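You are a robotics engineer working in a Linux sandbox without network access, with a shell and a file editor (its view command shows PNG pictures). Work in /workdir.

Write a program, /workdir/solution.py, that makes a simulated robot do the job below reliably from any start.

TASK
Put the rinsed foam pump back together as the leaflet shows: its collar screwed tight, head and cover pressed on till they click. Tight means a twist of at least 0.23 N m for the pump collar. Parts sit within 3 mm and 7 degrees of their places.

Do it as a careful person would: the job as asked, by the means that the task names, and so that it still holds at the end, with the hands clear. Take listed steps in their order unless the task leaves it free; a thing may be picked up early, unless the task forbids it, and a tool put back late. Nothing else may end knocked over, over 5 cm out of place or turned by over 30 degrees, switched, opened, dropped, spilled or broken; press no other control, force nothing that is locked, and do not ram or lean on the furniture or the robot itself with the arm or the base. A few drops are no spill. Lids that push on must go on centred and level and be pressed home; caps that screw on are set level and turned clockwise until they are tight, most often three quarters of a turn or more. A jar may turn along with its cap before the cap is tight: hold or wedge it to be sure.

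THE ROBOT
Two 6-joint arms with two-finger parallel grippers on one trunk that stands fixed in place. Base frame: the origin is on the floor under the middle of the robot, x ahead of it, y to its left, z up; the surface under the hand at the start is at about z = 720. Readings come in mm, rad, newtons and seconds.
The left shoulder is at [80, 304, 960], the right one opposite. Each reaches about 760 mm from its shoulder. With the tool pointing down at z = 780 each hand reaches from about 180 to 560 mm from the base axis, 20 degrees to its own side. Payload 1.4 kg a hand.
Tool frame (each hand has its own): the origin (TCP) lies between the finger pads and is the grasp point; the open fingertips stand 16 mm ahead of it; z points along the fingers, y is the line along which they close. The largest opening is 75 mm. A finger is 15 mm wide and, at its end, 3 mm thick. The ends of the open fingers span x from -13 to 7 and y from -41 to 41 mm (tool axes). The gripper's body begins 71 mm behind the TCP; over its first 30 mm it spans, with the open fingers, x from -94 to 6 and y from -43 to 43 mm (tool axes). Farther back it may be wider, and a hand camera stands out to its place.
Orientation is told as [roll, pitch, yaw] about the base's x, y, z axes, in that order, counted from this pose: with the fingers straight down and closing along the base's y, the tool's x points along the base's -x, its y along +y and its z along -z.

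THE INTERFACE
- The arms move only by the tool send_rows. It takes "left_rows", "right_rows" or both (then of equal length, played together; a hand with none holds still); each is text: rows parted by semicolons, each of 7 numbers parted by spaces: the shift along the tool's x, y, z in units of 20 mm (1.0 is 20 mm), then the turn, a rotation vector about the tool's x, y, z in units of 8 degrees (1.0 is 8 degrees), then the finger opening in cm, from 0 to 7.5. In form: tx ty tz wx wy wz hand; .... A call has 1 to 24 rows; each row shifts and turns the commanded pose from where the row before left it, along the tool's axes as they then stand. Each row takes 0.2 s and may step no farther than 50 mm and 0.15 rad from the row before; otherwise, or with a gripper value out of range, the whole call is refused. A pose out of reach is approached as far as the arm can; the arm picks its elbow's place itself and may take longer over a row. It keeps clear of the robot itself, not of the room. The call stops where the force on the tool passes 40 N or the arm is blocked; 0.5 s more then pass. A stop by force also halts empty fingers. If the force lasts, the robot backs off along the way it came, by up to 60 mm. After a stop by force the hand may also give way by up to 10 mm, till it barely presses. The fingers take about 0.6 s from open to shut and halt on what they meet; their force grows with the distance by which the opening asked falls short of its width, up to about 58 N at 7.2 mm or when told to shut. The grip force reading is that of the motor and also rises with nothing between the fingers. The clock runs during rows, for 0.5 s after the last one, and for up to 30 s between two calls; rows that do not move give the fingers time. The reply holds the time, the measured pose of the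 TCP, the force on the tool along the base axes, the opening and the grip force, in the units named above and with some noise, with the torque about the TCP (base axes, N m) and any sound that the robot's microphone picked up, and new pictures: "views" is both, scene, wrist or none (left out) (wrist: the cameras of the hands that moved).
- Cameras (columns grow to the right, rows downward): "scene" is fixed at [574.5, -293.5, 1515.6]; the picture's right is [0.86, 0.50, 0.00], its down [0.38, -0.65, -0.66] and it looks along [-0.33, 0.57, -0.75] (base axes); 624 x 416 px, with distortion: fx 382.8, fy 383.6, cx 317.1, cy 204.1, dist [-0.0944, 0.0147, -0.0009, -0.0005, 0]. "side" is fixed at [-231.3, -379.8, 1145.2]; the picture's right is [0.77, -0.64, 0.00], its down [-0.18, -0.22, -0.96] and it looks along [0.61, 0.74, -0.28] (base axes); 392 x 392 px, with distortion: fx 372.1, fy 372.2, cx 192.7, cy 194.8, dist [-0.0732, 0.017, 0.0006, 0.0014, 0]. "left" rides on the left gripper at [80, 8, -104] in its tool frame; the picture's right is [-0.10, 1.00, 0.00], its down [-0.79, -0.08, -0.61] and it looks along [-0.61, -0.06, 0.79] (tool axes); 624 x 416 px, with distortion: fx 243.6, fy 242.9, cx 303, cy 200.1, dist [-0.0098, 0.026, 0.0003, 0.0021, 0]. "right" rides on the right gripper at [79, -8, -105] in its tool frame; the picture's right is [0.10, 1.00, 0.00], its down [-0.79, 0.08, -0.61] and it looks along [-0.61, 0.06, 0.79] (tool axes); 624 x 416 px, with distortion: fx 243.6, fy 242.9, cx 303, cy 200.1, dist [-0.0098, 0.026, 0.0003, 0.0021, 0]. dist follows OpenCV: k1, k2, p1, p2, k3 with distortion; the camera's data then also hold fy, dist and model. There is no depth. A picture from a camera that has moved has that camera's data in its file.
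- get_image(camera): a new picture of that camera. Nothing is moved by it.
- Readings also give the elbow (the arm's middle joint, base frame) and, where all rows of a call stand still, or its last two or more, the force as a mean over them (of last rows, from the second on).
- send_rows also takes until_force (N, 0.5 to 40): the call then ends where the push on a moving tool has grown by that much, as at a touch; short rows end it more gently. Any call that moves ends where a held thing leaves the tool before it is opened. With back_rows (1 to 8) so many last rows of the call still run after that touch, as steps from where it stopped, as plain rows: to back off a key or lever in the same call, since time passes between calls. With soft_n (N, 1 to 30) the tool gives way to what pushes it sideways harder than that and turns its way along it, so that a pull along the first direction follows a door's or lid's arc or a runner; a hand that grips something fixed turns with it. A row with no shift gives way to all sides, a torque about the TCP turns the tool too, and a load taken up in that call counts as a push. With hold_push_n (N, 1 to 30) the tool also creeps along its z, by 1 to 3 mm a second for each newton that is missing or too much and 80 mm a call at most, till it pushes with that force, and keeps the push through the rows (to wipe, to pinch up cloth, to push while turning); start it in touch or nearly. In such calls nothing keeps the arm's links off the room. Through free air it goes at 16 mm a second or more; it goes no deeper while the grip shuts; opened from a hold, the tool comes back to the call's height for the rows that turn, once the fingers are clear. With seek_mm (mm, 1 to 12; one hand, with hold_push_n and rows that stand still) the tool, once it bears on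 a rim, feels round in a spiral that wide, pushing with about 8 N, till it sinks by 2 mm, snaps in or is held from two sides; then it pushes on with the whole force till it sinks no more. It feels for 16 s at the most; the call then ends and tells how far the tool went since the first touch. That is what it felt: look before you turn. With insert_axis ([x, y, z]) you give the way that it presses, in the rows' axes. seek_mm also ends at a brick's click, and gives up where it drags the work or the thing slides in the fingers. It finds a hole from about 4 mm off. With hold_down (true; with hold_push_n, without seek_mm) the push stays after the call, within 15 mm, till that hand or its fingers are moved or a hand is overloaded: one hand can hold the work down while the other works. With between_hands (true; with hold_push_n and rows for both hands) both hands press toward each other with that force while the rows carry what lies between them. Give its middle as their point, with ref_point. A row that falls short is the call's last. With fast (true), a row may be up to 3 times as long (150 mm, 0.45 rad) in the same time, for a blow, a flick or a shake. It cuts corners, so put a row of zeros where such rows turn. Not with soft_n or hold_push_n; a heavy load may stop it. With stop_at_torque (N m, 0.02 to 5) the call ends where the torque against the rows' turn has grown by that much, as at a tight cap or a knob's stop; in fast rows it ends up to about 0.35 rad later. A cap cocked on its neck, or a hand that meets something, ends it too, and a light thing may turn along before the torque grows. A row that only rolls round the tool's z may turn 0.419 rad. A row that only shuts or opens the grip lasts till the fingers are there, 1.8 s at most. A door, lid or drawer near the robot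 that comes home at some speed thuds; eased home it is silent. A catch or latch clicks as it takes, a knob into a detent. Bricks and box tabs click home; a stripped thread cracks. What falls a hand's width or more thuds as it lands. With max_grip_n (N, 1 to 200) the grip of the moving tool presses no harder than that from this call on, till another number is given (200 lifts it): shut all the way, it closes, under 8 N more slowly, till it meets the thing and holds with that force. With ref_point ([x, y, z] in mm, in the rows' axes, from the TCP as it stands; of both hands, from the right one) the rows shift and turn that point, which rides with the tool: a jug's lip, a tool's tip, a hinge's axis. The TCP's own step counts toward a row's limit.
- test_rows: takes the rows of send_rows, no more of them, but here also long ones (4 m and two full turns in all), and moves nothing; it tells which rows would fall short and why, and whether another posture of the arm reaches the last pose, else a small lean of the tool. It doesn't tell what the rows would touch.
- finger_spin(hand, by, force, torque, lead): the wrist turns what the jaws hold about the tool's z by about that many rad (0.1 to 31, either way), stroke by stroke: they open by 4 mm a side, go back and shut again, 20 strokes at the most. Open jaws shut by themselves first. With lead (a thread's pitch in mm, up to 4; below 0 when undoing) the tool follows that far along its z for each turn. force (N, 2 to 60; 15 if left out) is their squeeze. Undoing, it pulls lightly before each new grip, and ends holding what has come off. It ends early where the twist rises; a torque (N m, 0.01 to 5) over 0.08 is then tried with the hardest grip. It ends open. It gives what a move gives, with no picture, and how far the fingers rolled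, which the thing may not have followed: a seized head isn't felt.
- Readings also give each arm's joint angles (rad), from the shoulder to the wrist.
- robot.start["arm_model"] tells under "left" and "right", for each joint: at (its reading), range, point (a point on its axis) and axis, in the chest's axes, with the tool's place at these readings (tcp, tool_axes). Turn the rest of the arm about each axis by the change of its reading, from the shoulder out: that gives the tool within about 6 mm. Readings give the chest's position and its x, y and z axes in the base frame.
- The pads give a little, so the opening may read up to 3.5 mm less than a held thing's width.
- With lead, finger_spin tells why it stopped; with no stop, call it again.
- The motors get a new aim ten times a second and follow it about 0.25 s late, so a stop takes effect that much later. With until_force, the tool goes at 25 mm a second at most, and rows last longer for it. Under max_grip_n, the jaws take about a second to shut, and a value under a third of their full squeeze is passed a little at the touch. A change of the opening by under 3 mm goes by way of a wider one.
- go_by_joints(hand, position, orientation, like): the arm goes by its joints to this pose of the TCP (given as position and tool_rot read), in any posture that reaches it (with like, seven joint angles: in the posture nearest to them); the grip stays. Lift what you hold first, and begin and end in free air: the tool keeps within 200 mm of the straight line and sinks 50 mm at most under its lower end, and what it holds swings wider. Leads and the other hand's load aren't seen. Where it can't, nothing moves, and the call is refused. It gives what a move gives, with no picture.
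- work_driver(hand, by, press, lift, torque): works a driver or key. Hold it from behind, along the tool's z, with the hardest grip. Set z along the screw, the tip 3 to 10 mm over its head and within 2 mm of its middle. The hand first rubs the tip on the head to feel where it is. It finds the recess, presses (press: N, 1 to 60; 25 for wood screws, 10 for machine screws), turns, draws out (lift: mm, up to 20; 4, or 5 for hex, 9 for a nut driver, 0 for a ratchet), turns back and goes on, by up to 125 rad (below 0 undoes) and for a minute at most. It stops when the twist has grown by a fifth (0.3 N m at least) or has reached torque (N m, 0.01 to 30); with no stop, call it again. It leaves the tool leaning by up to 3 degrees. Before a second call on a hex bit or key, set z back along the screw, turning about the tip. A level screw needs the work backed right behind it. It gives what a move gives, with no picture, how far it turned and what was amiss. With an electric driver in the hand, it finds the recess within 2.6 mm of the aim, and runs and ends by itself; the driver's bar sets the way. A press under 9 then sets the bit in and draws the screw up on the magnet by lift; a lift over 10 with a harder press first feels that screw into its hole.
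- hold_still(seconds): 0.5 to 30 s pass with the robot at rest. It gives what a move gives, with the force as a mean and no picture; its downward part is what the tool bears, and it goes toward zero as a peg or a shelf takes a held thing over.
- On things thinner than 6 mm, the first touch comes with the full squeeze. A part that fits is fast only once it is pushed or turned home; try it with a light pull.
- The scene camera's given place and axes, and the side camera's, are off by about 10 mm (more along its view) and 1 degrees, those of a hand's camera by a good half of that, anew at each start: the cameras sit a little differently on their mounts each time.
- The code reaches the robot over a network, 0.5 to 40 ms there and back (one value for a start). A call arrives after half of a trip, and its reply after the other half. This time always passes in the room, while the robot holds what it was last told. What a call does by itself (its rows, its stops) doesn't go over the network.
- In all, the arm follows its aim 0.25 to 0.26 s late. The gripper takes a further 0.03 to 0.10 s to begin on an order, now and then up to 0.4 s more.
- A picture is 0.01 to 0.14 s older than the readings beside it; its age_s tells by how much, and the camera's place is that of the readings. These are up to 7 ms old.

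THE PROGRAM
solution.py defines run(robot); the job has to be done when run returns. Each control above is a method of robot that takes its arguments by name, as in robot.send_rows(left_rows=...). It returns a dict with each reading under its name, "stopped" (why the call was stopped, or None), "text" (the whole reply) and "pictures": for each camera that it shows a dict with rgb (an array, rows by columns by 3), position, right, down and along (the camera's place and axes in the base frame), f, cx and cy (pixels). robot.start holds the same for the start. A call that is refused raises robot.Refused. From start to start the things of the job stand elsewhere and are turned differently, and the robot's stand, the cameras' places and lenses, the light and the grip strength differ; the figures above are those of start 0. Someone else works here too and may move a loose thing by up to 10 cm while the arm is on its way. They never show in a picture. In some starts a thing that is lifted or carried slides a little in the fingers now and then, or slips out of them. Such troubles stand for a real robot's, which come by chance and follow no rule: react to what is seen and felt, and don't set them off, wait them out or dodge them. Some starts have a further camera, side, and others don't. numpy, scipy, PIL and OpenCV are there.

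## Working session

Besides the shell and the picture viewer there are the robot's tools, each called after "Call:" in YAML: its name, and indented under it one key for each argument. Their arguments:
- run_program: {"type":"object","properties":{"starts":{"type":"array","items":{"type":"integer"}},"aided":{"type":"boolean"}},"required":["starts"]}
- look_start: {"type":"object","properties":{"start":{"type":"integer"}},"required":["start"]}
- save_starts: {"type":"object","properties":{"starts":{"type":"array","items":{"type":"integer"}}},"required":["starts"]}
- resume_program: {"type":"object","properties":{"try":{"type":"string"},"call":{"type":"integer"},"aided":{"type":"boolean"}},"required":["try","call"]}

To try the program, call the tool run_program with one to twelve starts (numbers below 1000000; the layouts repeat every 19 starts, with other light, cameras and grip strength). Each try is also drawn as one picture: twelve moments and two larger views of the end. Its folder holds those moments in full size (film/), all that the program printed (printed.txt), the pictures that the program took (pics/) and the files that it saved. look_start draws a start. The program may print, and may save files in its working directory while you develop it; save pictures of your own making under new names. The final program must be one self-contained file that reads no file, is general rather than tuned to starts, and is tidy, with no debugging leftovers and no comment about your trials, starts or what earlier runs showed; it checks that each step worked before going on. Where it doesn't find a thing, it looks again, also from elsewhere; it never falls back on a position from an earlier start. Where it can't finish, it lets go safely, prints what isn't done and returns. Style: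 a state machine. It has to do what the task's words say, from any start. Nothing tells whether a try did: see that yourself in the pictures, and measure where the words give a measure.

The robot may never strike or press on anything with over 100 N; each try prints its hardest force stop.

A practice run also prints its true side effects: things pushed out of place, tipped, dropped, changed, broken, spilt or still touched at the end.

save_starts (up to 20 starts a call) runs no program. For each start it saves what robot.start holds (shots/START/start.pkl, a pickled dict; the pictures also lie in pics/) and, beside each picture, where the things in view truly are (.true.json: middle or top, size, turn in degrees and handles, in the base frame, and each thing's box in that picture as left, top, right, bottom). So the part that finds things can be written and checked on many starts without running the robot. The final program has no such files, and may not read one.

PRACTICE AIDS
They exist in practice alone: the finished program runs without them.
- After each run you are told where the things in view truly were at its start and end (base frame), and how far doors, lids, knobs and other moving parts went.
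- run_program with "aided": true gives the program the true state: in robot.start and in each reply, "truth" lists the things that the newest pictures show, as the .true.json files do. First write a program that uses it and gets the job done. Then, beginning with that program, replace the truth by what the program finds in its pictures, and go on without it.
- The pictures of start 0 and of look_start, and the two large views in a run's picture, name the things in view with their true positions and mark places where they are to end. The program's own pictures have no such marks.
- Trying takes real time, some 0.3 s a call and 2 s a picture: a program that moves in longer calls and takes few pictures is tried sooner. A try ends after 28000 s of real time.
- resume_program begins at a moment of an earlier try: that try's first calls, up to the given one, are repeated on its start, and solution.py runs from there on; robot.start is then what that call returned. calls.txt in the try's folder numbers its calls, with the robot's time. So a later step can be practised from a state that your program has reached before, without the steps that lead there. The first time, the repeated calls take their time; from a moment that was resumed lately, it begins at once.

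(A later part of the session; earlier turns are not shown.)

```bash
cd /workdir/dev; cat src/1_geometry.py src/2_parts.py
```

```text
"""Puts a foam pump back together with two arms.

The hand cameras survey the table; the same pictures calibrate the soft arms. Each part is then
picked, measured in the hand against the pump by both cameras, lowered in, and checked. Lengths are
in mm, angles in rad, and positions in the base frame unless a name says otherwise.
"""
from dataclasses import dataclass, replace
from itertools import islice, product

import cv2
import numpy as np
from scipy.optimize import least_squares
from scipy.sparse.csgraph import dijkstra
from scipy.spatial.distance import cdist
from scipy.spatial.transform import Rotation

TABLE = 720.0
UP = np.array([0.0, 0.0, 1.0])
DOWN = np.diag([-1.0, 1.0, -1.0])


class Setback(Exception):
    """A step did not work out; the state machine looks again and retries."""


# ---------------------------------------------------------------- geometry

def norm(v):
    return np.sqrt(np.einsum("...i,...i", v, v))


def unit(v):
    return v / np.maximum(norm(v), 1e-9)[..., None]


def turn(vector):
    return Rotation.from_rotvec(vector).as_matrix()


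def turn_vector(matrix):
    return Rotation.from_matrix(matrix).as_rotvec()


def about(axis, angle):
    angle = np.asarray(angle, float)
    rot = np.zeros(angle.shape + (3, 3))
    i, j = (axis + 1) % 3, (axis + 2) % 3
    rot[..., axis, axis] = 1
    rot[..., i, i] = rot[..., j, j] = np.cos(angle)
    rot[..., j, i], rot[..., i, j] = np.sin(angle), -np.sin(angle)
    return rot


def facing(yaw, lean=0.0, roll=0.0):
    """Tool axes with the fingers leaning from straight down toward the heading yaw."""
    return about(2, yaw) @ about(1, -np.asarray(lean)) @ about(0, roll) @ DOWN


def frame(axis):
    """Right-handed axes whose z is the given one; y is level, and the base's y where z is about plumb."""
    x = unit(np.cross([0, 1, 0] if abs(axis[2]) > 0.94 else np.cross(UP, axis), axis))
    return np.c_[x, np.cross(axis, x), axis]


def angle_between(a, b):
    return np.arctan2(norm(np.cross(a, b)), a @ b)


def swing_onto(a, b):
    """The shortest rotation that takes the direction a to b."""
    return turn(unit(np.cross(a, b)) * angle_between(a, b))


def circle(count):
    return np.arange(count) * 2 * np.pi / count


def grid(*axes):
    return np.stack(np.meshgrid(*axes, indexing="ij"), -1).reshape(-1, len(axes)).astype(float)


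def span(half, step):
    return np.arange(-int(half / step), int(half / step) + 1) * step


# ---------------------------------------------------------------- the arm's build

JOINT_LOW = np.array([-2.5, -1.536, -1.536, -3.107, -1.536, -2.059])
JOINT_HIGH = np.array([2.5, 2.059, 1.483, -0.035, 1.536, 2.059])
LINKS = np.array([264.0, np.hypot(245, 60), 74.0])
ELBOW_BEND = np.arctan2(245, 60)
TO_WRIST = np.array([-44.0, 0.0, -166.2])
FINGERTIP = 16.0
ERROR_SPREAD = np.repeat([4.0, 2.0, 10.0, 1.0], [6, 3, 3, 3])


def forward(base, q):
    """TCP, tool axes, and the places of shoulder, elbow and the two wrist joints."""
    pitch = np.cumsum(q[..., 1:4], -1) + [0, ELBOW_BEND, np.pi]
    zero = np.zeros(q.shape[:-1] + (1,))
    out = 20 + np.concatenate([zero, np.cumsum(LINKS * np.sin(pitch), -1)], -1)
    high = np.concatenate([zero, np.cumsum(LINKS * np.cos(pitch), -1)], -1)
    chain = base + np.stack([out * np.cos(q[..., :1]), out * np.sin(q[..., :1]), high], -1)
    rot = (about(2, q[..., 0]) @ about(1, pitch[..., 2] - np.pi)
           @ about(0, q[..., 4]) @ about(2, q[..., 5]) @ DOWN)
    return chain[..., 3, :] - rot @ TO_WRIST, rot, chain


def inverse(base, tcp, rot):
    wrist = tcp + rot @ TO_WRIST - base
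    heading = np.arctan2(wrist[..., 1], wrist[..., 0])
    m = about(2, -heading) @ rot @ DOWN
    pitch = np.arctan2(m[..., 0, 2], m[..., 2, 2])
    out = norm(wrist[..., :2]) - 20 + LINKS[2] * np.sin(pitch)
    high = wrist[..., 2] + LINKS[2] * np.cos(pitch)
    upper, fore = LINKS[:2]
    bend = np.arccos(np.clip((out ** 2 + high ** 2 - upper ** 2 - fore ** 2) / (2 * upper * fore), -1, 1))
    shoulder = np.arctan2(out, high) - np.arctan2(fore * np.sin(bend), upper + fore * np.cos(bend))
    elbow = bend - ELBOW_BEND
    return np.stack([heading, shoulder, elbow, pitch - shoulder - elbow,
                     -np.arcsin(np.clip(m[..., 1, 2], -1, 1)), np.arctan2(m[..., 1, 0], m[..., 1, 1])], -1)


def joint_room(q):
    """How far the joints are from their limits and the elbow from being stretched."""
    return np.minimum(np.minimum(q - JOINT_LOW, JOINT_HIGH - q).min(-1), 0.6 * (q[..., 2] + ELBOW_BEND - 0.2))


def joint_error(error, q):
    """What the true joints differ from the read ones: six offsets and three sags, in 0.01 rad."""
    tcp, rot, chain = forward(np.zeros(3), q)
    weight = tcp + rot @ [-44, 0, -120]
    out = np.stack([np.cos(q[..., 0]), np.sin(q[..., 0]), 0 * q[..., 0]], -1)
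    lever = ((weight[..., None, :] - chain[..., :3, :]) * out[..., None, :]).sum(-1) / 300
    change = np.zeros(q.shape) + error[:6]
    change[..., 1:4] += error[6:9] * (lever - [0.9, 0.5, 0])
    return change / 100


def finger_balls():
    """Balls (x, y, z, radius) that fill the finger on the tool's +y side when it is shut."""
    balls = []
    for z in (13.5, 8, 1, -8, -19, -32, -47, -61):
        far = np.interp(z, [-62, -42, 16], [-94, -57, -6.5])
        radius = np.interp(z, [-53, -11, 16], [12.5, 3.7, 2.0])
        count = 2 + int((6.6 - far) / (2 * radius + 6))
        balls += [(x, radius, z, radius) for x in np.linspace(6.6 - radius, far + radius, count)]
    return np.array(balls)


FINGER_BALLS = finger_balls()
PALM_BALLS = np.vstack([np.c_[grid([-81, -56, -31, -6], [-31, 0, 31], [-86]), np.full(12, 17.0)],
                        [(-44, 0, -125, 40), (-44, 0, -160, 42)]])
CAMERA_BALLS = np.array([(86, 0, -113, 24), (50, 0, -125, 10), (20, 0, -130, 10)], float)

# The outlines of the two fingers as the left hand's camera sees them when they are shut.
FINGER_OUTLINES = np.array([
    [(6.88, -24.8, -59.48), (6.57, -25.04, -52.77), (6.62, -7.36, -10.89), (6.46, -2.81, 15.36),
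     (6.75, -0.11, 16.69), (-6.76, 0.32, 15.32), (-56.66, -2.73, -41.62)],
    [(4.31, 24.9, -60.95), (5.98, 23.6, -48.44), (6.57, 7.35, -10.92), (6.44, 2.81, 15.36),
     (6.74, 0.16, 16.66), (-6.8, -0.34, 15.3), (-46.93, 1.91, -30.59)]])


def hand_balls(gap):
    """Groups of balls in tool axes: two fingers, the palm, the camera."""
    finger = FINGER_BALLS + [0, gap / 2, 0, 0]
    return [finger, finger * [1, -1, 1, 1], PALM_BALLS, CAMERA_BALLS]


def link_balls(chain):
    """Balls along the upper arm, the forearm and the wrist, with the wrist's motor."""
    elbow, knuckle, wrist = chain[..., 1, :], chain[..., 2, :], chain[..., 3, :]
    along = unit(knuckle - elbow)
    level = unit((knuckle - chain[..., 0, :]) * [1, 1, 0])
    side = np.cross(UP, level)
    back = np.cross(along, side)
    motor = np.cross(unit(wrist - knuckle), side)
    centres = [chain[..., 0, :] * (1 - f) + elbow * f for f in (0.5, 0.75, 1)]
    centres += [elbow * (1 - f) + knuckle * f + back * 50 * (1 - f) for f in (0.15, 0.35, 0.55, 0.78, 1)]
    centres += [wrist, wrist + motor * 58]
    centres = np.stack(centres, -2)
    return np.concatenate([centres, np.full(centres.shape[:-1] + (1,), 44.0)], -1)


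def carried(balls, tcp, rot):
    """Balls in tool axes, placed at one pose or at many."""
    centres = tcp[..., None, :] + balls[:, :3] @ np.swapaxes(rot, -1, -2)
    return np.concatenate([centres, np.broadcast_to(balls[:, 3:], centres.shape[:-1] + (1,))], -1)


# ---------------------------------------------------------------- the parts

class Kind:
    """A part as a solid of revolution.

    The profile, (radius, height), runs from the foot up the outside and down the inside. The tint
    is the mix of red, green and blue in which the part is brighter than its surroundings (none for
    a part that is told by its fine texture), and contrast is by about how much at least. A pale part
    is also told by the run of its faint edges. The part is held with squeeze newtons at the first of
    the heights pinches, and at any of them to be set down again.
    """

    def __init__(self, name, profile, tint, contrast, pinches=(0.0,), squeeze=0.0, clear=False):
        self.name, self.contrast, self.squeeze, self.clear = name, contrast, squeeze, clear
        self.pinches, self.pinch = pinches, pinches[0]
        self.profile = np.array(profile, float)
        self.tint = None if tint is None else np.array(tint, np.float32)
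        self.pale = tint is GREY
        self.radius, self.height = self.profile.max(0)
        self.stands = self.height < 5 * self.profile[1, 0]
        section = np.zeros((int(self.height * 5) + 12, int(self.radius * 5) + 12), np.uint8)
        corners = self.profile - (self.profile[:, :1] == 0) * [1, 0]
        cv2.fillPoly(section, [np.round((corners * 5 + [0, 5]) * 16).astype(np.int32)], 1, shift=4)
        self.section = section > 0
        self.core = cv2.erode(section, np.ones((3, 3), np.uint8), borderType=cv2.BORDER_REPLICATE) > 0
        self.field = cv2.distanceTransform(1 - np.pad(section, ((150, 150), (0, 150))), cv2.DIST_L2, 0) / 5
        self.known_edges = {}

    def width_at(self, height):
        return 2 * self.radius_at(height - 3, height + 3)

    def radius_at(self, low, high):
        rows = self.section[max(int(low * 5) + 5, 0):max(int(high * 5) + 6, 0)]
        return np.nonzero(rows.any(0))[0].max() / 5 if rows.any() else 0.0

    def distance(self, radial, height):
        cell = np.stack([height * 5 + 155, radial * 5], -1)
        inside = np.clip(cell, 0, np.array(self.field.shape) - 1)
        row, column = np.moveaxis(np.round(inside).astype(int), -1, 0)
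        return np.hypot(self.field[row, column], norm(cell - inside) / 5)

    def hit(self, section, starts, ways, reach):
        points = starts[:, None] + reach[None, :, None] * ways[:, None]
        row = np.clip(np.round(points[..., 2] * 5 + 5).astype(int), 0, section.shape[0] - 1)
        column = np.minimum(np.round(norm(points[..., :2]) * 5).astype(int), section.shape[1] - 1)
        return section[row, column].any(1)

    def edges(self, eye):
        """Points, tangents and outward ways (zero off the outline) of the edges seen from eye."""
        sight = eye - UP * self.height / 2
        key = (round(np.arctan2(sight[2], norm(sight[:2])) / 0.03), round(np.log(max(norm(sight), 60)) / 0.06))
        if key not in self.known_edges:
            rise, distance = key[0] * 0.03, np.exp(key[1] * 0.06)
            spot = distance * np.array([abs(np.cos(rise)), 0, np.sin(rise)]) + UP * self.height / 2
            self.known_edges[key] = self.trace_edges(spot, distance / 100)
        return self.known_edges[key] @ about(2, np.arctan2(eye[1], eye[0])).T

    def trace_edges(self, eye, step):
        def swept(pairs, angles):
            return np.stack(np.broadcast_arrays(pairs[..., 0] * np.cos(angles), pairs[..., 0] * np.sin(angles),
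                                                pairs[..., 1]), -1)

        runs = np.diff(self.profile, axis=0)
        normals = unit(runs[:, ::-1] * [1, -1])
        found = []
        for k, (start, run, normal) in enumerate(zip(self.profile, runs, normals)):
            cosine = (start[0] - normal[1] * (eye[2] - start[1]) / max(normal[0], 1e-6)) / eye[0]
            if normal[0] > 1e-3 and abs(cosine) < 1:
                count = max(1, int(norm(run) / step))
                line = start + (np.arange(count)[:, None] + 0.5) / count * run
                for angle in np.arccos(cosine) * np.array([[1], [-1]]) * np.ones(count):
                    found.append([swept(line, angle), swept(unit(run), angle), swept(normal, angle)])
            before = normals[k - 1]
            if k and start[0] > 0 and before[0] * normal[1] > before[1] * normal[0]:
                count = max(6, int(2 * np.pi * start[0] / step))
                angle = (np.arange(count) + 0.5) * 2 * np.pi / count
                ring = swept(start, angle)
                lit = [((eye - ring) * swept(n, angle)).sum(1) > 0 for n in (before, normal)]
                rim = lit[0] != lit[1]
                keep = rim | (lit[0] & lit[1] & (before @ normal < 0.8))
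                tangent = swept(np.array([1.0, 0]), angle + np.pi / 2)
                found.append([ring[keep], tangent[keep], (swept(before + normal, angle) * rim[:, None])[keep]])
        points, tangents, normals = np.concatenate(found, 1)
        sight = unit(eye - points)
        reach = np.arange(0.8, np.hypot(self.height, 2 * self.radius), 0.8)
        outward = unit(np.cross(tangents, sight))
        outward *= np.sign((outward * normals).sum(1))[:, None]
        outward[self.hit(self.section, points + 0.8 * outward, sight, np.r_[-reach, reach])] = 0
        return np.array([points, tangents, outward])[:, ~self.hit(self.core, points, sight, reach)]

    def rests(self):
        """Ways to lie on the table other than upright: the axis' slope and the middle's height."""
        hull = cv2.convexHull(np.vstack([self.profile, self.profile * [-1, 1]]).astype(np.float32))[:, 0]
        middle = np.array([0, self.height / 2])
        found = []
        for a, b in zip(hull, np.roll(hull, -1, 0)):
            inward = unit((b - a)[::-1] * [1, -1])
            inward *= np.sign(inward @ (middle - a))
            if norm(b - a) > 0.3 * self.height and inward[0] >= 0 and inward[1] < 0.9:
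                found.append((np.arccos(np.clip(inward[1], -1, 1)), inward @ (middle - a)))
        return found


GREY = (0.33, 0.33, 0.33)
BOTTLE = Kind("bottle", [(0, 0), (27, 0), (29, 2), (29, 88), (26.8, 96), (19.5, 103), (19.5, 118), (16.6, 118),
                         (16.6, 100), (26, 88), (26, 3), (0, 3)], GREY, 0.1, pinches=(111, 75, 45), squeeze=30)
BARREL = Kind("barrel", [(0, 0), (2.5, 0), (2.5, 44), (7.5, 48), (7.5, 74), (16, 82), (16, 106), (19, 106), (19, 114),
                         (14.3, 114), (14.3, 83), (5.8, 75), (5.8, 50), (0, 50)], (-1, 0, 1), 0.15, pinches=(110, 88, 60), squeeze=35)
SPRING = Kind("spring", [(0, 0), (4.9, 0), (4.9, 36), (0, 36)], None, 0.1, pinches=(32, 18), squeeze=10)
PIN = Kind("pin", [(0, 0), (0.8, 0), (2.5, 4.5), (2.5, 26), (4.8, 26), (4.8, 28.5), (2.5, 28.5), (2.5, 44), (1.5, 46), (0, 46)],
           (1, -0.5, -0.5), 0.15, pinches=(42, 14), squeeze=12)
PISTON = Kind("piston", [(0, 0), (13.5, 0), (13.5, 10), (6.2, 10), (6.2, 47.2), (4, 47.2), (4, 12), (0, 12)],
              (-0.5, 1, -0.5), 0.1, pinches=(38, 24), squeeze=35)
COLLAR = Kind("collar", [(20.5, 0), (25.4, 0), (25.4, 14.4), (23, 14.4), (23, 24), (10, 24), (10, 30.3), (6.8, 30.3),
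                         (6.8, 20.5), (20.5, 20.5), (20.5, 0)], (0.5, 0.5, -1), 0.2, pinches=(9.5,), squeeze=35)
MESH = Kind("mesh", [(0, 0), (3.5, 0), (3.5, 10), (6, 10), (6, 20), (0, 20)], (1, 0, -1), 0.2, pinches=(18, 14), squeeze=20)
HEAD = Kind("head", [(6.3, 0), (9.2, 0), (9.2, 20), (15.5, 22), (15.5, 28), (14, 29.4), (0, 29.4), (0, 21), (6.3, 21),
                     (6.3, 0)], (-0.33, -0.33, -0.33), 0.15, pinches=(23,), squeeze=35)
COVER = Kind("cover", [(0, 0), (26, 0), (26, 52), (24, 54), (0, 54)], GREY, 0.03, pinches=(33, 20), squeeze=35, clear=True)
HOUSING = Kind("housing", [(0, 0), (29, 0), (29, 115), (22, 127), (0, 130)], (-1, 0, 1), 0.06, clear=True)

# The leaflet's order, with the height of each part's foot over the table in the finished pump.
SEAT = {BOTTLE: 0.0, BARREL: 12.0, SPRING: 62.0, PIN: 72.0, PISTON: 100.5, COLLAR: 105.8, MESH: 138.0,
        HEAD: 137.0, COVER: 120.2}
PUMP_BELOW_MESH = tuple(SEAT)[:6]
HOLDER_PLATE, HOLDER_RAIL = 5.0, 20.0


@dataclass
class Body:
    """A part where it is believed to be. What lies under floor is hidden in something else."""
    kind: Kind
    middle: np.ndarray
    axis: np.ndarray
    floor: float = -np.inf
    score: float = 0.0

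    def at(self, height):
        return self.middle + self.axis * (height - self.kind.height / 2)

    @property
    def upright(self):
        return self.axis[2] > 0.94

    def moved(self, shift, rot=np.eye(3)):
        return Body(self.kind, shift + rot @ self.middle, rot @ self.axis, score=self.score)

    def distance(self, points):
        offset = points - self.at(0)
        height = offset @ self.axis
        return self.kind.distance(norm(offset - height[..., None] * self.axis), height)

    def balls(self):
        """Small balls that trace the part's skin from inside."""
        found = []
        for height in np.linspace(2, self.kind.height - 2, 2 + int(self.kind.height / 12)):
            radius = self.kind.radius_at(height - 2, height + 2)
            ring = about(2, circle(8 if radius > 8 else 1))[:, :, 0] @ frame(self.axis).T * (radius - 2) * (radius > 8)
            found += [np.r_[self.at(height) + spoke, 2.0] for spoke in ring]
        return np.array(found)


def standing(kind, xy, foot=0.0, floor=-np.inf):
    return Body(kind, np.array([xy[0], xy[1], TABLE + foot + kind.height / 2]), UP, TABLE + floor)
```

```bash
cd /workdir/dev; cat src/3_vision.py
```

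```text
# ---------------------------------------------------------------- pictures

class Lens:
    def __init__(self, picture):
        self.focal = np.array([picture["f"], picture.get("fy", picture["f"])], float)
        self.centre = np.array([picture["cx"], picture["cy"]], float)
        self.bend = picture.get("dist", [0.0] * 5)

    def pixels(self, points):
        depth = np.maximum(points[..., 2], 0.3 * norm(points[..., :2]) + 1e-6)
        x, y = points[..., 0] / depth, points[..., 1] / depth
        r = x * x + y * y
        k1, k2, p1, p2, k3 = self.bend
        gain = 1 + r * (k1 + r * (k2 + r * k3))
        return np.stack([x * gain + 2 * p1 * x * y + p2 * (r + 2 * x * x),
                         y * gain + p1 * (r + 2 * y * y) + 2 * p2 * x * y], -1) * self.focal + self.centre

    def ray(self, pixel):
        ray = np.r_[(pixel - self.centre) / self.focal, 1.0]
        for _ in range(12):
            ray[:2] += 0.8 * (pixel - self.pixels(ray)) / self.focal
        return unit(ray)


def sample(image, pixels, outside=0.0):
    flat = pixels.reshape(-1, 2).astype(np.float32)
    padded = np.vstack([flat, np.zeros((1024 - len(flat) % 1024, 2), np.float32)]).reshape(-1, 1024, 2)
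    values = cv2.remap(image, padded, None, cv2.INTER_LINEAR, borderValue=outside)
    return values.ravel()[:len(flat)].reshape(pixels.shape[:-1])


def find_edges(image, pixels, normals, reach, signed=True):
    """Along each normal, the offset of the image's nearest steep fall, and its steepness."""
    steps = span(reach + 1.5, 0.5)
    lines = pixels[:, None] + steps[None, :, None] * normals[:, None]
    beside = 0.8 * normals[:, None, ::-1] * [1, -1]
    values = (2 * sample(image, lines) + sample(image, lines + beside) + sample(image, lines - beside)) / 4
    fall = values[:, :-2] - values[:, 2:]
    fall = (fall[:, :-2] + 2 * fall[:, 1:-1] + fall[:, 2:]) / 4
    fall = fall if signed else np.abs(fall)
    steps = steps[3:-3]
    before, here, after = fall[:, :-2], fall[:, 1:-1], fall[:, 2:]
    merit = np.where((here >= before) & (here >= after), here, 0) * np.exp(-0.5 * (steps / reach) ** 2)
    best = np.arange(len(pixels)), merit.argmax(1)
    offset = steps[best[1]] + 0.25 * (before - after)[best] / np.minimum((before - 2 * here + after)[best], -1e-6)
    found = merit[best] > 0
    return offset * found, here[best] * found


def find_mount(picture, eye, axes, side, gap):
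    """Corrects a hand camera's place in its tool frame by the outline of the fingers."""
    lens = Lens(picture)
    dark = -np.log(picture["rgb"].astype(np.float32).mean(2) + 20)
    points, tangents, hands = [], [], []
    for outline, way in zip(FINGER_OUTLINES, (-1, 1)):
        corners = (outline + [0, way * gap / 2, 0]) * [1, side, 1]
        for a, b in zip(corners, corners[1:]):
            count = int(np.clip(norm(b - a) / 3.5, 1, 14))
            points += [a + f * (b - a) for f in (np.arange(count) + 1.5) / (count + 2)]
            tangents += [unit(b - a)] * count
            hands += [-way * side] * count
    points, tangents, hands = np.array(points), np.array(tangents), np.array(hands)

    def outline_at(change):
        rot = axes @ turn(change[3:] / 100)
        pixels = lens.pixels((points - eye - change[:3]) @ rot)
        along = unit(lens.pixels((points + 0.1 * tangents - eye - change[:3]) @ rot) - pixels)
        return pixels, along[:, ::-1] * [1, -1] * hands[:, None]

    shifts = grid(span(14, 1.5), span(14, 1.5), span(24, 2)) @ axes.T
    pixels, normals = lens.pixels((points - eye - shifts[:, None]) @ axes), outline_at(np.zeros(6))[1]
    soft = cv2.GaussianBlur(dark, (0, 0), 1.5)
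    merit = np.minimum(sample(soft, pixels - 3 * normals) - sample(soft, pixels + 3 * normals), 0.6).mean(1)
    change = np.r_[shifts[merit.argmax()], 0, 0, 0]
    dark = -picture["rgb"].astype(np.float32).mean(2)
    for reach in (6, 4, 3, 2, 1.5):
        pixels, normals = outline_at(change)
        offset, steep = find_edges(dark, pixels, normals, reach)
        found = pixels + offset[:, None] * normals
        change = least_squares(
            lambda c: np.r_[((outline_at(c)[0] - found) * normals).sum(1) * (steep > 6), c[:3] / 30, c[3:] / 3],
            change, loss="cauchy", f_scale=0.15 * reach).x
    return eye + change[:3], axes @ turn(change[3:] / 100)


class View:
    """A picture of a hand's camera, with the robot's own parts masked out."""

    def __init__(self, picture, arm):
        self.lens, self.arm, self.joints = Lens(picture), arm, arm.joints()
        self.raw, self.channels = picture["rgb"], {}
        sparse = self.raw[::3, ::3].astype(np.float32)
        lit = sparse[sparse.min(2) >= np.percentile(sparse.min(2), 55)] + 1
        self.white = np.median(lit / lit.mean(1, keepdims=True), 0) * max(np.percentile(lit.mean(1), 25), 30)
        self.place(np.zeros(3))
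        self.mask()

    @property
    def rgb(self):
        return self.raw * np.float32(1 / self.white)

    def place(self, shift):
        """Places the camera by the arm's present calibration, and by shift beyond that."""
        tcp, rot = self.arm.true_pose(self.joints)
        self.shift, self.eye, self.axes = shift, tcp + rot @ self.arm.eye + shift, rot @ self.arm.eye_axes

    def mask(self):
        hidden = np.zeros(self.raw.shape[:2], np.uint8)
        ring = unit(grid(*[(-1, -0.4, 0.4, 1)] * 3))
        for balls in [own + np.r_[self.shift, 0] for own in self.arm.outline()[:3]] + self.arm.other.outline():
            balls = balls[(balls[:, :3] - self.eye) @ self.axes[:, 2] > 15]
            if len(balls):
                rim = self.project(balls[:, None, :3] + (balls[:, None, 3:] + 0.7) * ring).reshape(-1, 2)
                cv2.fillConvexPoly(hidden, cv2.convexHull(np.clip(rim, -3000, 3000).astype(np.int32)), 1)
        hidden[[0, -1]] = hidden[:, [0, -1]] = 1
        self.open = 1 - cv2.dilate(hidden, np.ones((5, 5), np.uint8)).astype(np.float32)

    def project(self, points):
        return self.lens.pixels((points - self.eye) @ self.axes)

    def shows(self, points):
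        return sample(self.open, self.project(points)) > 0.5

    def channel(self, tint, blur=0.0):
        key = None if tint is None else tuple(tint), blur
        if key not in self.channels:
            if blur:
                image = cv2.GaussianBlur(self.channel(tint), (0, 0), blur)
            elif tint is None:
                image = 8 * np.sqrt(np.maximum(cv2.cornerMinEigenVal(np.log(self.rgb.mean(2) + 0.3), 3), 0))
                image = cv2.GaussianBlur(np.minimum(image, 0.5), (0, 0), 1.0)
            else:
                image = self.rgb @ np.float32(tint)
            self.channels = {**dict(list(self.channels.items())[-2:]), key: image}
        return self.channels[key]

    def grain(self):
        """The direction of even faint edges, as the cosine and sine of twice their normal's angle."""
        if "grain" not in self.channels:
            soft = cv2.GaussianBlur(np.log(self.rgb.mean(2) + 0.3), (0, 0), 1.0)
            down, right = np.gradient(soft)
            power = right * right + down * down + 0.008 ** 2
            self.channels["grain"] = (right * right - down * down) / power, 2 * right * down / power
        return self.channels["grain"]

    def normals(self, points, tangents, outward):
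        """Pixels of edge points and their normals in the picture, outward where that is known."""
        pixels = self.project(points)
        normals = unit(self.project(points + 0.1 * tangents) - pixels)[:, ::-1] * [1, -1]
        inward = ((self.project(points + 0.1 * outward) - pixels) * normals).sum(1) < 0
        return pixels, np.where(inward[:, None], -normals, normals)

    def edges_of(self, body, others=()):
        axes, foot = frame(body.axis), body.at(0)
        points, tangents, outward = body.kind.edges((self.eye - foot) @ axes) @ axes.T
        keep = (foot[2] + points[:, 2] > body.floor) & ~self.arm.room.behind_holder(self.eye, foot + points)
        for other in others:
            if other is not body and not other.kind.clear:
                keep[keep] = ~self.covered(foot + points[keep], other)
        return foot + points[keep], tangents[keep], outward[keep]

    def covered(self, points, body):
        """Which points lie behind an opaque body."""
        axes, foot = frame(body.axis), body.at(0)
        sight = (self.eye - points) @ axes
        reach = np.arange(1.5, 160, 1.5)
        return body.kind.hit(body.kind.section, (points - foot) @ axes, unit(sight), reach)

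    def sets_off(self, body):
        """Whether a part stands out as its tint says. A pale one does so only against the table."""
        return not body.kind.pale or unit(body.middle - self.eye)[2] < -0.7


# ---------------------------------------------------------------- finding things

def match(views, edges_in, tint, contrast, shifts, most):
    """How well an outline fits the pictures at each shift: 1 for a clear edge all round in many views."""
    total, weight = np.zeros(len(shifts)), np.zeros(len(shifts))
    for view in views:
        points, tangents, outward = edges_in(view)
        chosen = np.nonzero(outward.any(1))[0]
        if len(chosen) < 4 or not view.shows(points[chosen].mean(0) + shifts[::7]).any():
            continue
        chosen = chosen[np.linspace(0, len(chosen) - 1, min(most, len(chosen))).astype(int)]
        normals = 1.6 * view.normals(points[chosen], tangents[chosen], outward[chosen])[1]
        pixels = view.project((points[chosen] + shifts[:, None]).astype(np.float32))
        image, seen = view.channel(tint, 1.0), sample(view.open, pixels)
        step = np.tanh((sample(image, pixels - normals) - sample(image, pixels + normals)) / contrast)
        share = min(1.0, 300 / norm(points.mean(0) - view.eye)) ** 2
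        total += share * (step * seen).mean(1)
        weight += share * seen.mean(1)
    return total / (weight + 0.3)


def merits_among(view, body, others, shifts, most=90):
    """How well a body fits one view at each shift, counting less where little of it can be seen."""
    points, tangents, outward = view.edges_of(body, others)
    pale = body.kind.pale
    chosen = np.nonzero(view.shows(points) & (outward.any(1) | pale))[0]
    if len(chosen) < 4:
        return np.zeros(len(shifts))
    chosen = chosen[np.linspace(0, len(chosen) - 1, min(most if pale else 50, len(chosen))).astype(int)]
    normals = view.normals(points[chosen], tangents[chosen], outward[chosen])[1]
    pixels = view.project((points[chosen] + shifts[:, None]).astype(np.float32))
    merit = 0.0
    if pale:
        (cosine, sine), (x, y) = view.grain(), normals.T
        merit = sample(cosine, pixels) * (x * x - y * y) + sample(sine, pixels) * 2 * x * y
    if view.sets_off(body):
        image, normals = view.channel(body.kind.tint, 1.0), 1.6 * normals * outward[chosen].any(1)[:, None]
        step = np.tanh((sample(image, pixels - normals) - sample(image, pixels + normals)) / body.kind.contrast)
        merit = (merit + step) / (1 + 0.5 * pale)
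    return (merit * sample(view.open, pixels)).sum(1) / (len(chosen) + 8)


def best_shift(views, body, shifts, most=60):
    """The body at the one of the shifts where it fits the views best, with its merit there as its score."""
    if body.kind.pale:
        merit = sum((merits_among(view, body, (), shifts, most) for view in views), 0 * shifts[:, 0]) / (len(views) + 0.1)
    else:
        merit = match(views, lambda view: view.edges_of(body), body.kind.tint, body.kind.contrast, shifts, most)
    return replace(body, middle=body.middle + shifts[merit.argmax()], score=merit.max())


def sightings(view, group, others, reach):
    """The few shifts at which a group of bodies fits a view best, their merits, and how firm each is.

    The last one stands for the group not being seen at all.
    """
    axes, steps = frame(unit(group[-1].middle - view.eye)), span(reach, 1)
    depths = span(reach, 6)
    shifts = grid(depths, steps, steps)[:, [1, 2, 0]] @ axes.T
    merits = sum(merits_among(view, body, others, shifts) for body in group).reshape(len(depths), -1)
    best = merits.max(0).astype(np.float32)
    peaks = np.nonzero(best == cv2.dilate(best.reshape(len(steps), -1), np.ones((5, 5))).ravel())[0]
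    peaks = peaks[np.argsort(-best[peaks])[:6]]
    firm = axes @ np.diag(1 / np.array([1.2, 1.2, 10]) ** 2) @ axes.T
    return (np.vstack([shifts[merits.argmax(0)[peaks] * len(best) + peaks], np.zeros(3)]), np.r_[best[peaks], 0.12],
            np.array([firm] * len(peaks) + [0 * firm]))


def likeliest(sighted, mixes, spreads):
    """The shifts that explain one of each set of sightings best, and the merits of those taken.

    Each set sees the sum of the unknown shifts that its row of mixes gives.
    """
    matrix, pull, cost = np.diag(1 / np.ravel(spreads) ** 2.0)[None], np.zeros((1, np.size(spreads))), np.zeros(1)
    for (shifts, merits, firm), mix in zip(sighted, mixes):
        seen, drawn = np.kron(mix, np.eye(3)), np.einsum("kij,kj->ki", firm, shifts)
        matrix = (matrix[:, None] + seen.T @ firm @ seen).reshape(-1, *matrix.shape[1:])
        pull = (pull[:, None] + drawn @ seen).reshape(-1, pull.shape[1])
        cost = (cost[:, None] + (drawn * shifts).sum(1) - 50 * merits).ravel()
    answers = np.linalg.solve(matrix, pull[..., None])[..., 0]
    best = (cost - (pull * answers).sum(1)).argmin()
    taken = np.unravel_index(best, [len(merits) for _, merits, _ in sighted])
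    return answers[best].reshape(-1, 3), np.array([merits[k] for (_, merits, _), k in zip(sighted, taken)])


def measure(view, body, reach, others):
    """Edge points of a body, the normals and pixels at which they are found, and their weights."""
    points, tangents, outward = view.edges_of(body, others)
    keep = view.shows(points) & (outward.any(1) | (reach < 2.2 and body.kind.tint is not None))
    outline = outward[keep].any(1)
    if outline.sum() < 4:
        return None
    pixels, normals = view.normals(points[keep], tangents[keep], outward[keep])
    offset, steep = find_edges(view.channel(body.kind.tint), pixels, normals, reach, view.sets_off(body))
    inner_offset, inner_steep = find_edges(view.channel(GREY), pixels, normals, reach, signed=False)
    usual = max(0.6 * np.percentile(steep[outline], 70), 0.25 * body.kind.contrast)
    weights = np.where(outline, np.clip(steep / usual, 0, 1), 0.4 * np.clip(inner_steep / 0.06, 0, 1)) ** 2
    found = pixels + np.where(outline, offset, inner_offset)[:, None] * normals
    return points[keep], normals, found, weights, outline


def fit(views, bodies, spreads, loose=(), reaches=(5, 3.5, 2.5, 1.5, 1.5)):
    """Moves bodies onto the edges in the views, and the cameras of the loose views with them.

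    spreads holds for each body how far its middle may be off in x, y and z, and its axis in rad.
    Each body comes back with the share of its outline that was found as its score.
    """
    start, bodies = bodies, [replace(body) for body in bodies]
    stiff = 1 / np.concatenate([np.r_[s, s[3], s[3]] for s in spreads] + [np.full(3, 5.0) for _ in loose]) ** 2
    for reach in reaches:
        hits, counts = np.zeros(len(bodies)), np.zeros(len(bodies))
        matrix = np.diag(stiff)
        pull = stiff * np.concatenate([np.r_[was.middle - now.middle, np.cross(now.axis, was.axis)]
                                       for was, now in zip(start, bodies)] + [-view.shift for view in loose])
        slopes, misses, weights = [np.zeros((0, len(stiff)))], [np.zeros(0)], [np.zeros(0)]
        for (k, body), view in product(enumerate(bodies), views):
            edges = measure(view, body, reach, bodies)
            if edges is None:
                continue
            points, normals, found, weight, outline = edges
            pixels = view.project(points)
            gain = np.stack([((view.project(points + 0.1 * e) - pixels) * normals).sum(1) * 10 for e in np.eye(3)], 1)
            slope = np.zeros((len(points), len(stiff)))
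            slope[:, 6 * k:6 * k + 6] = np.c_[gain, np.cross(points - body.middle, gain)]
            if view in loose:
                column = 6 * len(bodies) + 3 * loose.index(view)
                slope[:, column:column + 3] = -gain
            miss = ((found - pixels) * normals).sum(1)
            slopes, misses, weights = slopes + [slope], misses + [miss], weights + [weight]
            hits[k] += ((np.abs(miss) < 1.0) & (weight > 0.25) & outline).sum()
            counts[k] += outline.sum()
        slopes, misses, weights = np.vstack(slopes), np.concatenate(misses), np.concatenate(weights)
        change = np.zeros(len(stiff))
        for _ in range(4):
            trust = weights / (1 + ((misses - slopes @ change) / (0.3 * reach)) ** 2)
            change = np.linalg.solve(matrix + slopes.T @ (slopes * trust[:, None]), pull + slopes.T @ (trust * misses))
        for k, body in enumerate(bodies):
            body.middle = body.middle + change[6 * k:6 * k + 3]
            body.axis = turn(change[6 * k + 3:6 * k + 6]) @ body.axis
            body.score = hits[k] / (counts[k] + 3)
        for view, step in zip(loose, change[6 * len(bodies):].reshape(-1, 3)):
            view.place(view.shift + step)
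    return bodies


def as_laid_out(kind, xy):
    """A part the way it is put ready: upright, and the pin in its holder."""
    return standing(kind, xy, HOLDER_PLATE, HOLDER_RAIL + 2) if kind is PIN else standing(kind, xy)


def colour_masks(view):
    red, green, blue = np.moveaxis(view.rgb, 2, 0)
    light = red + green + blue + 0.25
    warm, leaf = (red - green) / light, (green - blue) / light
    return {PISTON: (green - np.maximum(red, blue)) / light > 0.06,
            COLLAR: (leaf > 0.14) & (green > 0.66 * red),
            MESH: (warm + leaf > 0.2) & (green < 0.62 * red) & (leaf > 0.06),
            PIN: (warm > 0.13) & (leaf < 0.04)}


def coloured_parts(view):
    """The standing, strongly coloured parts in a single picture whose camera may be well off."""
    found = []
    for kind, mask in colour_masks(view).items():
        _, _, stats, centres = cv2.connectedComponentsWithStats((mask & (view.open > 0.5)).astype(np.uint8))
        for area, centre in zip(stats[1:, 4], centres[1:]):
            ray = view.axes @ view.lens.ray(centre)
            if area < 8 or ray[2] > -0.3:
                continue
            body = as_laid_out(kind, (0, 0))
            level = body.middle[2] + (10 if kind is PIN else 0)
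            distance = (level - view.eye[2]) / ray[2]
            size = area * (distance / view.lens.focal[0]) ** 2 * (ray @ view.axes[:, 2]) ** 3
            if 0.5 < size / (np.pi * kind.radius ** 2) < 4:
                body.middle[:2] = (view.eye + distance * ray)[:2]
                body = best_shift([view], body, grid(span(10, 1), span(10, 1), [0]))
                body, = fit([view], [body], [(10, 10, 10, 0.01)], reaches=(2.5, 1.5, 1.5))
                if body.score > 0.55:
                    found.append(body)
    return found


def bearing(view, body):
    return view, body.kind, body.middle, view.project(body.middle)


def adjust(arms, bearings):
    """Fits the arms' errors so that all bearings of a standing part meet in one place."""
    kinds = list(dict.fromkeys(kind for _, kind, _, _ in bearings))
    heights = [as_laid_out(kind, (0, 0)).middle[2] for kind in kinds]
    places = [np.median([middle[:2] for _, k, middle, _ in bearings if k is kind], 0) for kind in kinds]
    groups = [[b for b in bearings if b[0].arm is arm] for arm in arms]

    def misses(x):
        middles = np.c_[x[30:].reshape(-1, 2), heights]
        out = []
        for arm, error, group in zip(arms, x[:30].reshape(2, 15), groups):
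            out.append(0.3 * error / ERROR_SPREAD)
            if group:
                tcp, rot = arm.true_pose(np.array([b[0].joints for b in group]), error)
                sight = middles[[kinds.index(b[1]) for b in group]] - tcp - rot @ arm.eye
                pixels = group[0][0].lens.pixels((sight[:, None] @ rot @ arm.eye_axes)[:, 0])
                out.append((pixels - [b[3] for b in group]).ravel())
        return np.concatenate(out)

    x = np.concatenate([arm.error for arm in arms] + places)
    for loss, scale in (("soft_l1", 3.0), ("cauchy", 1.0)):
        x = least_squares(misses, x, loss=loss, f_scale=scale).x
    for arm, error in zip(arms, x[:30].reshape(2, 15)):
        arm.error = error
    return dict(zip(kinds, x[30:].reshape(-1, 2)))


def agreeing(bearings, within):
    """For each kind, the largest group of bearings that point to about one place."""
    kept = []
    for kind in dict.fromkeys(b[1] for b in bearings):
        own = [b for b in bearings if b[1] is kind]
        places = np.array([b[2][:2] for b in own])
        near = norm(places[:, None] - places) < within
        kept += [b for b, close in zip(own, near[near.sum(1).argmax()]) if close and near.sum(1).max() > 1]
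    return kept
```

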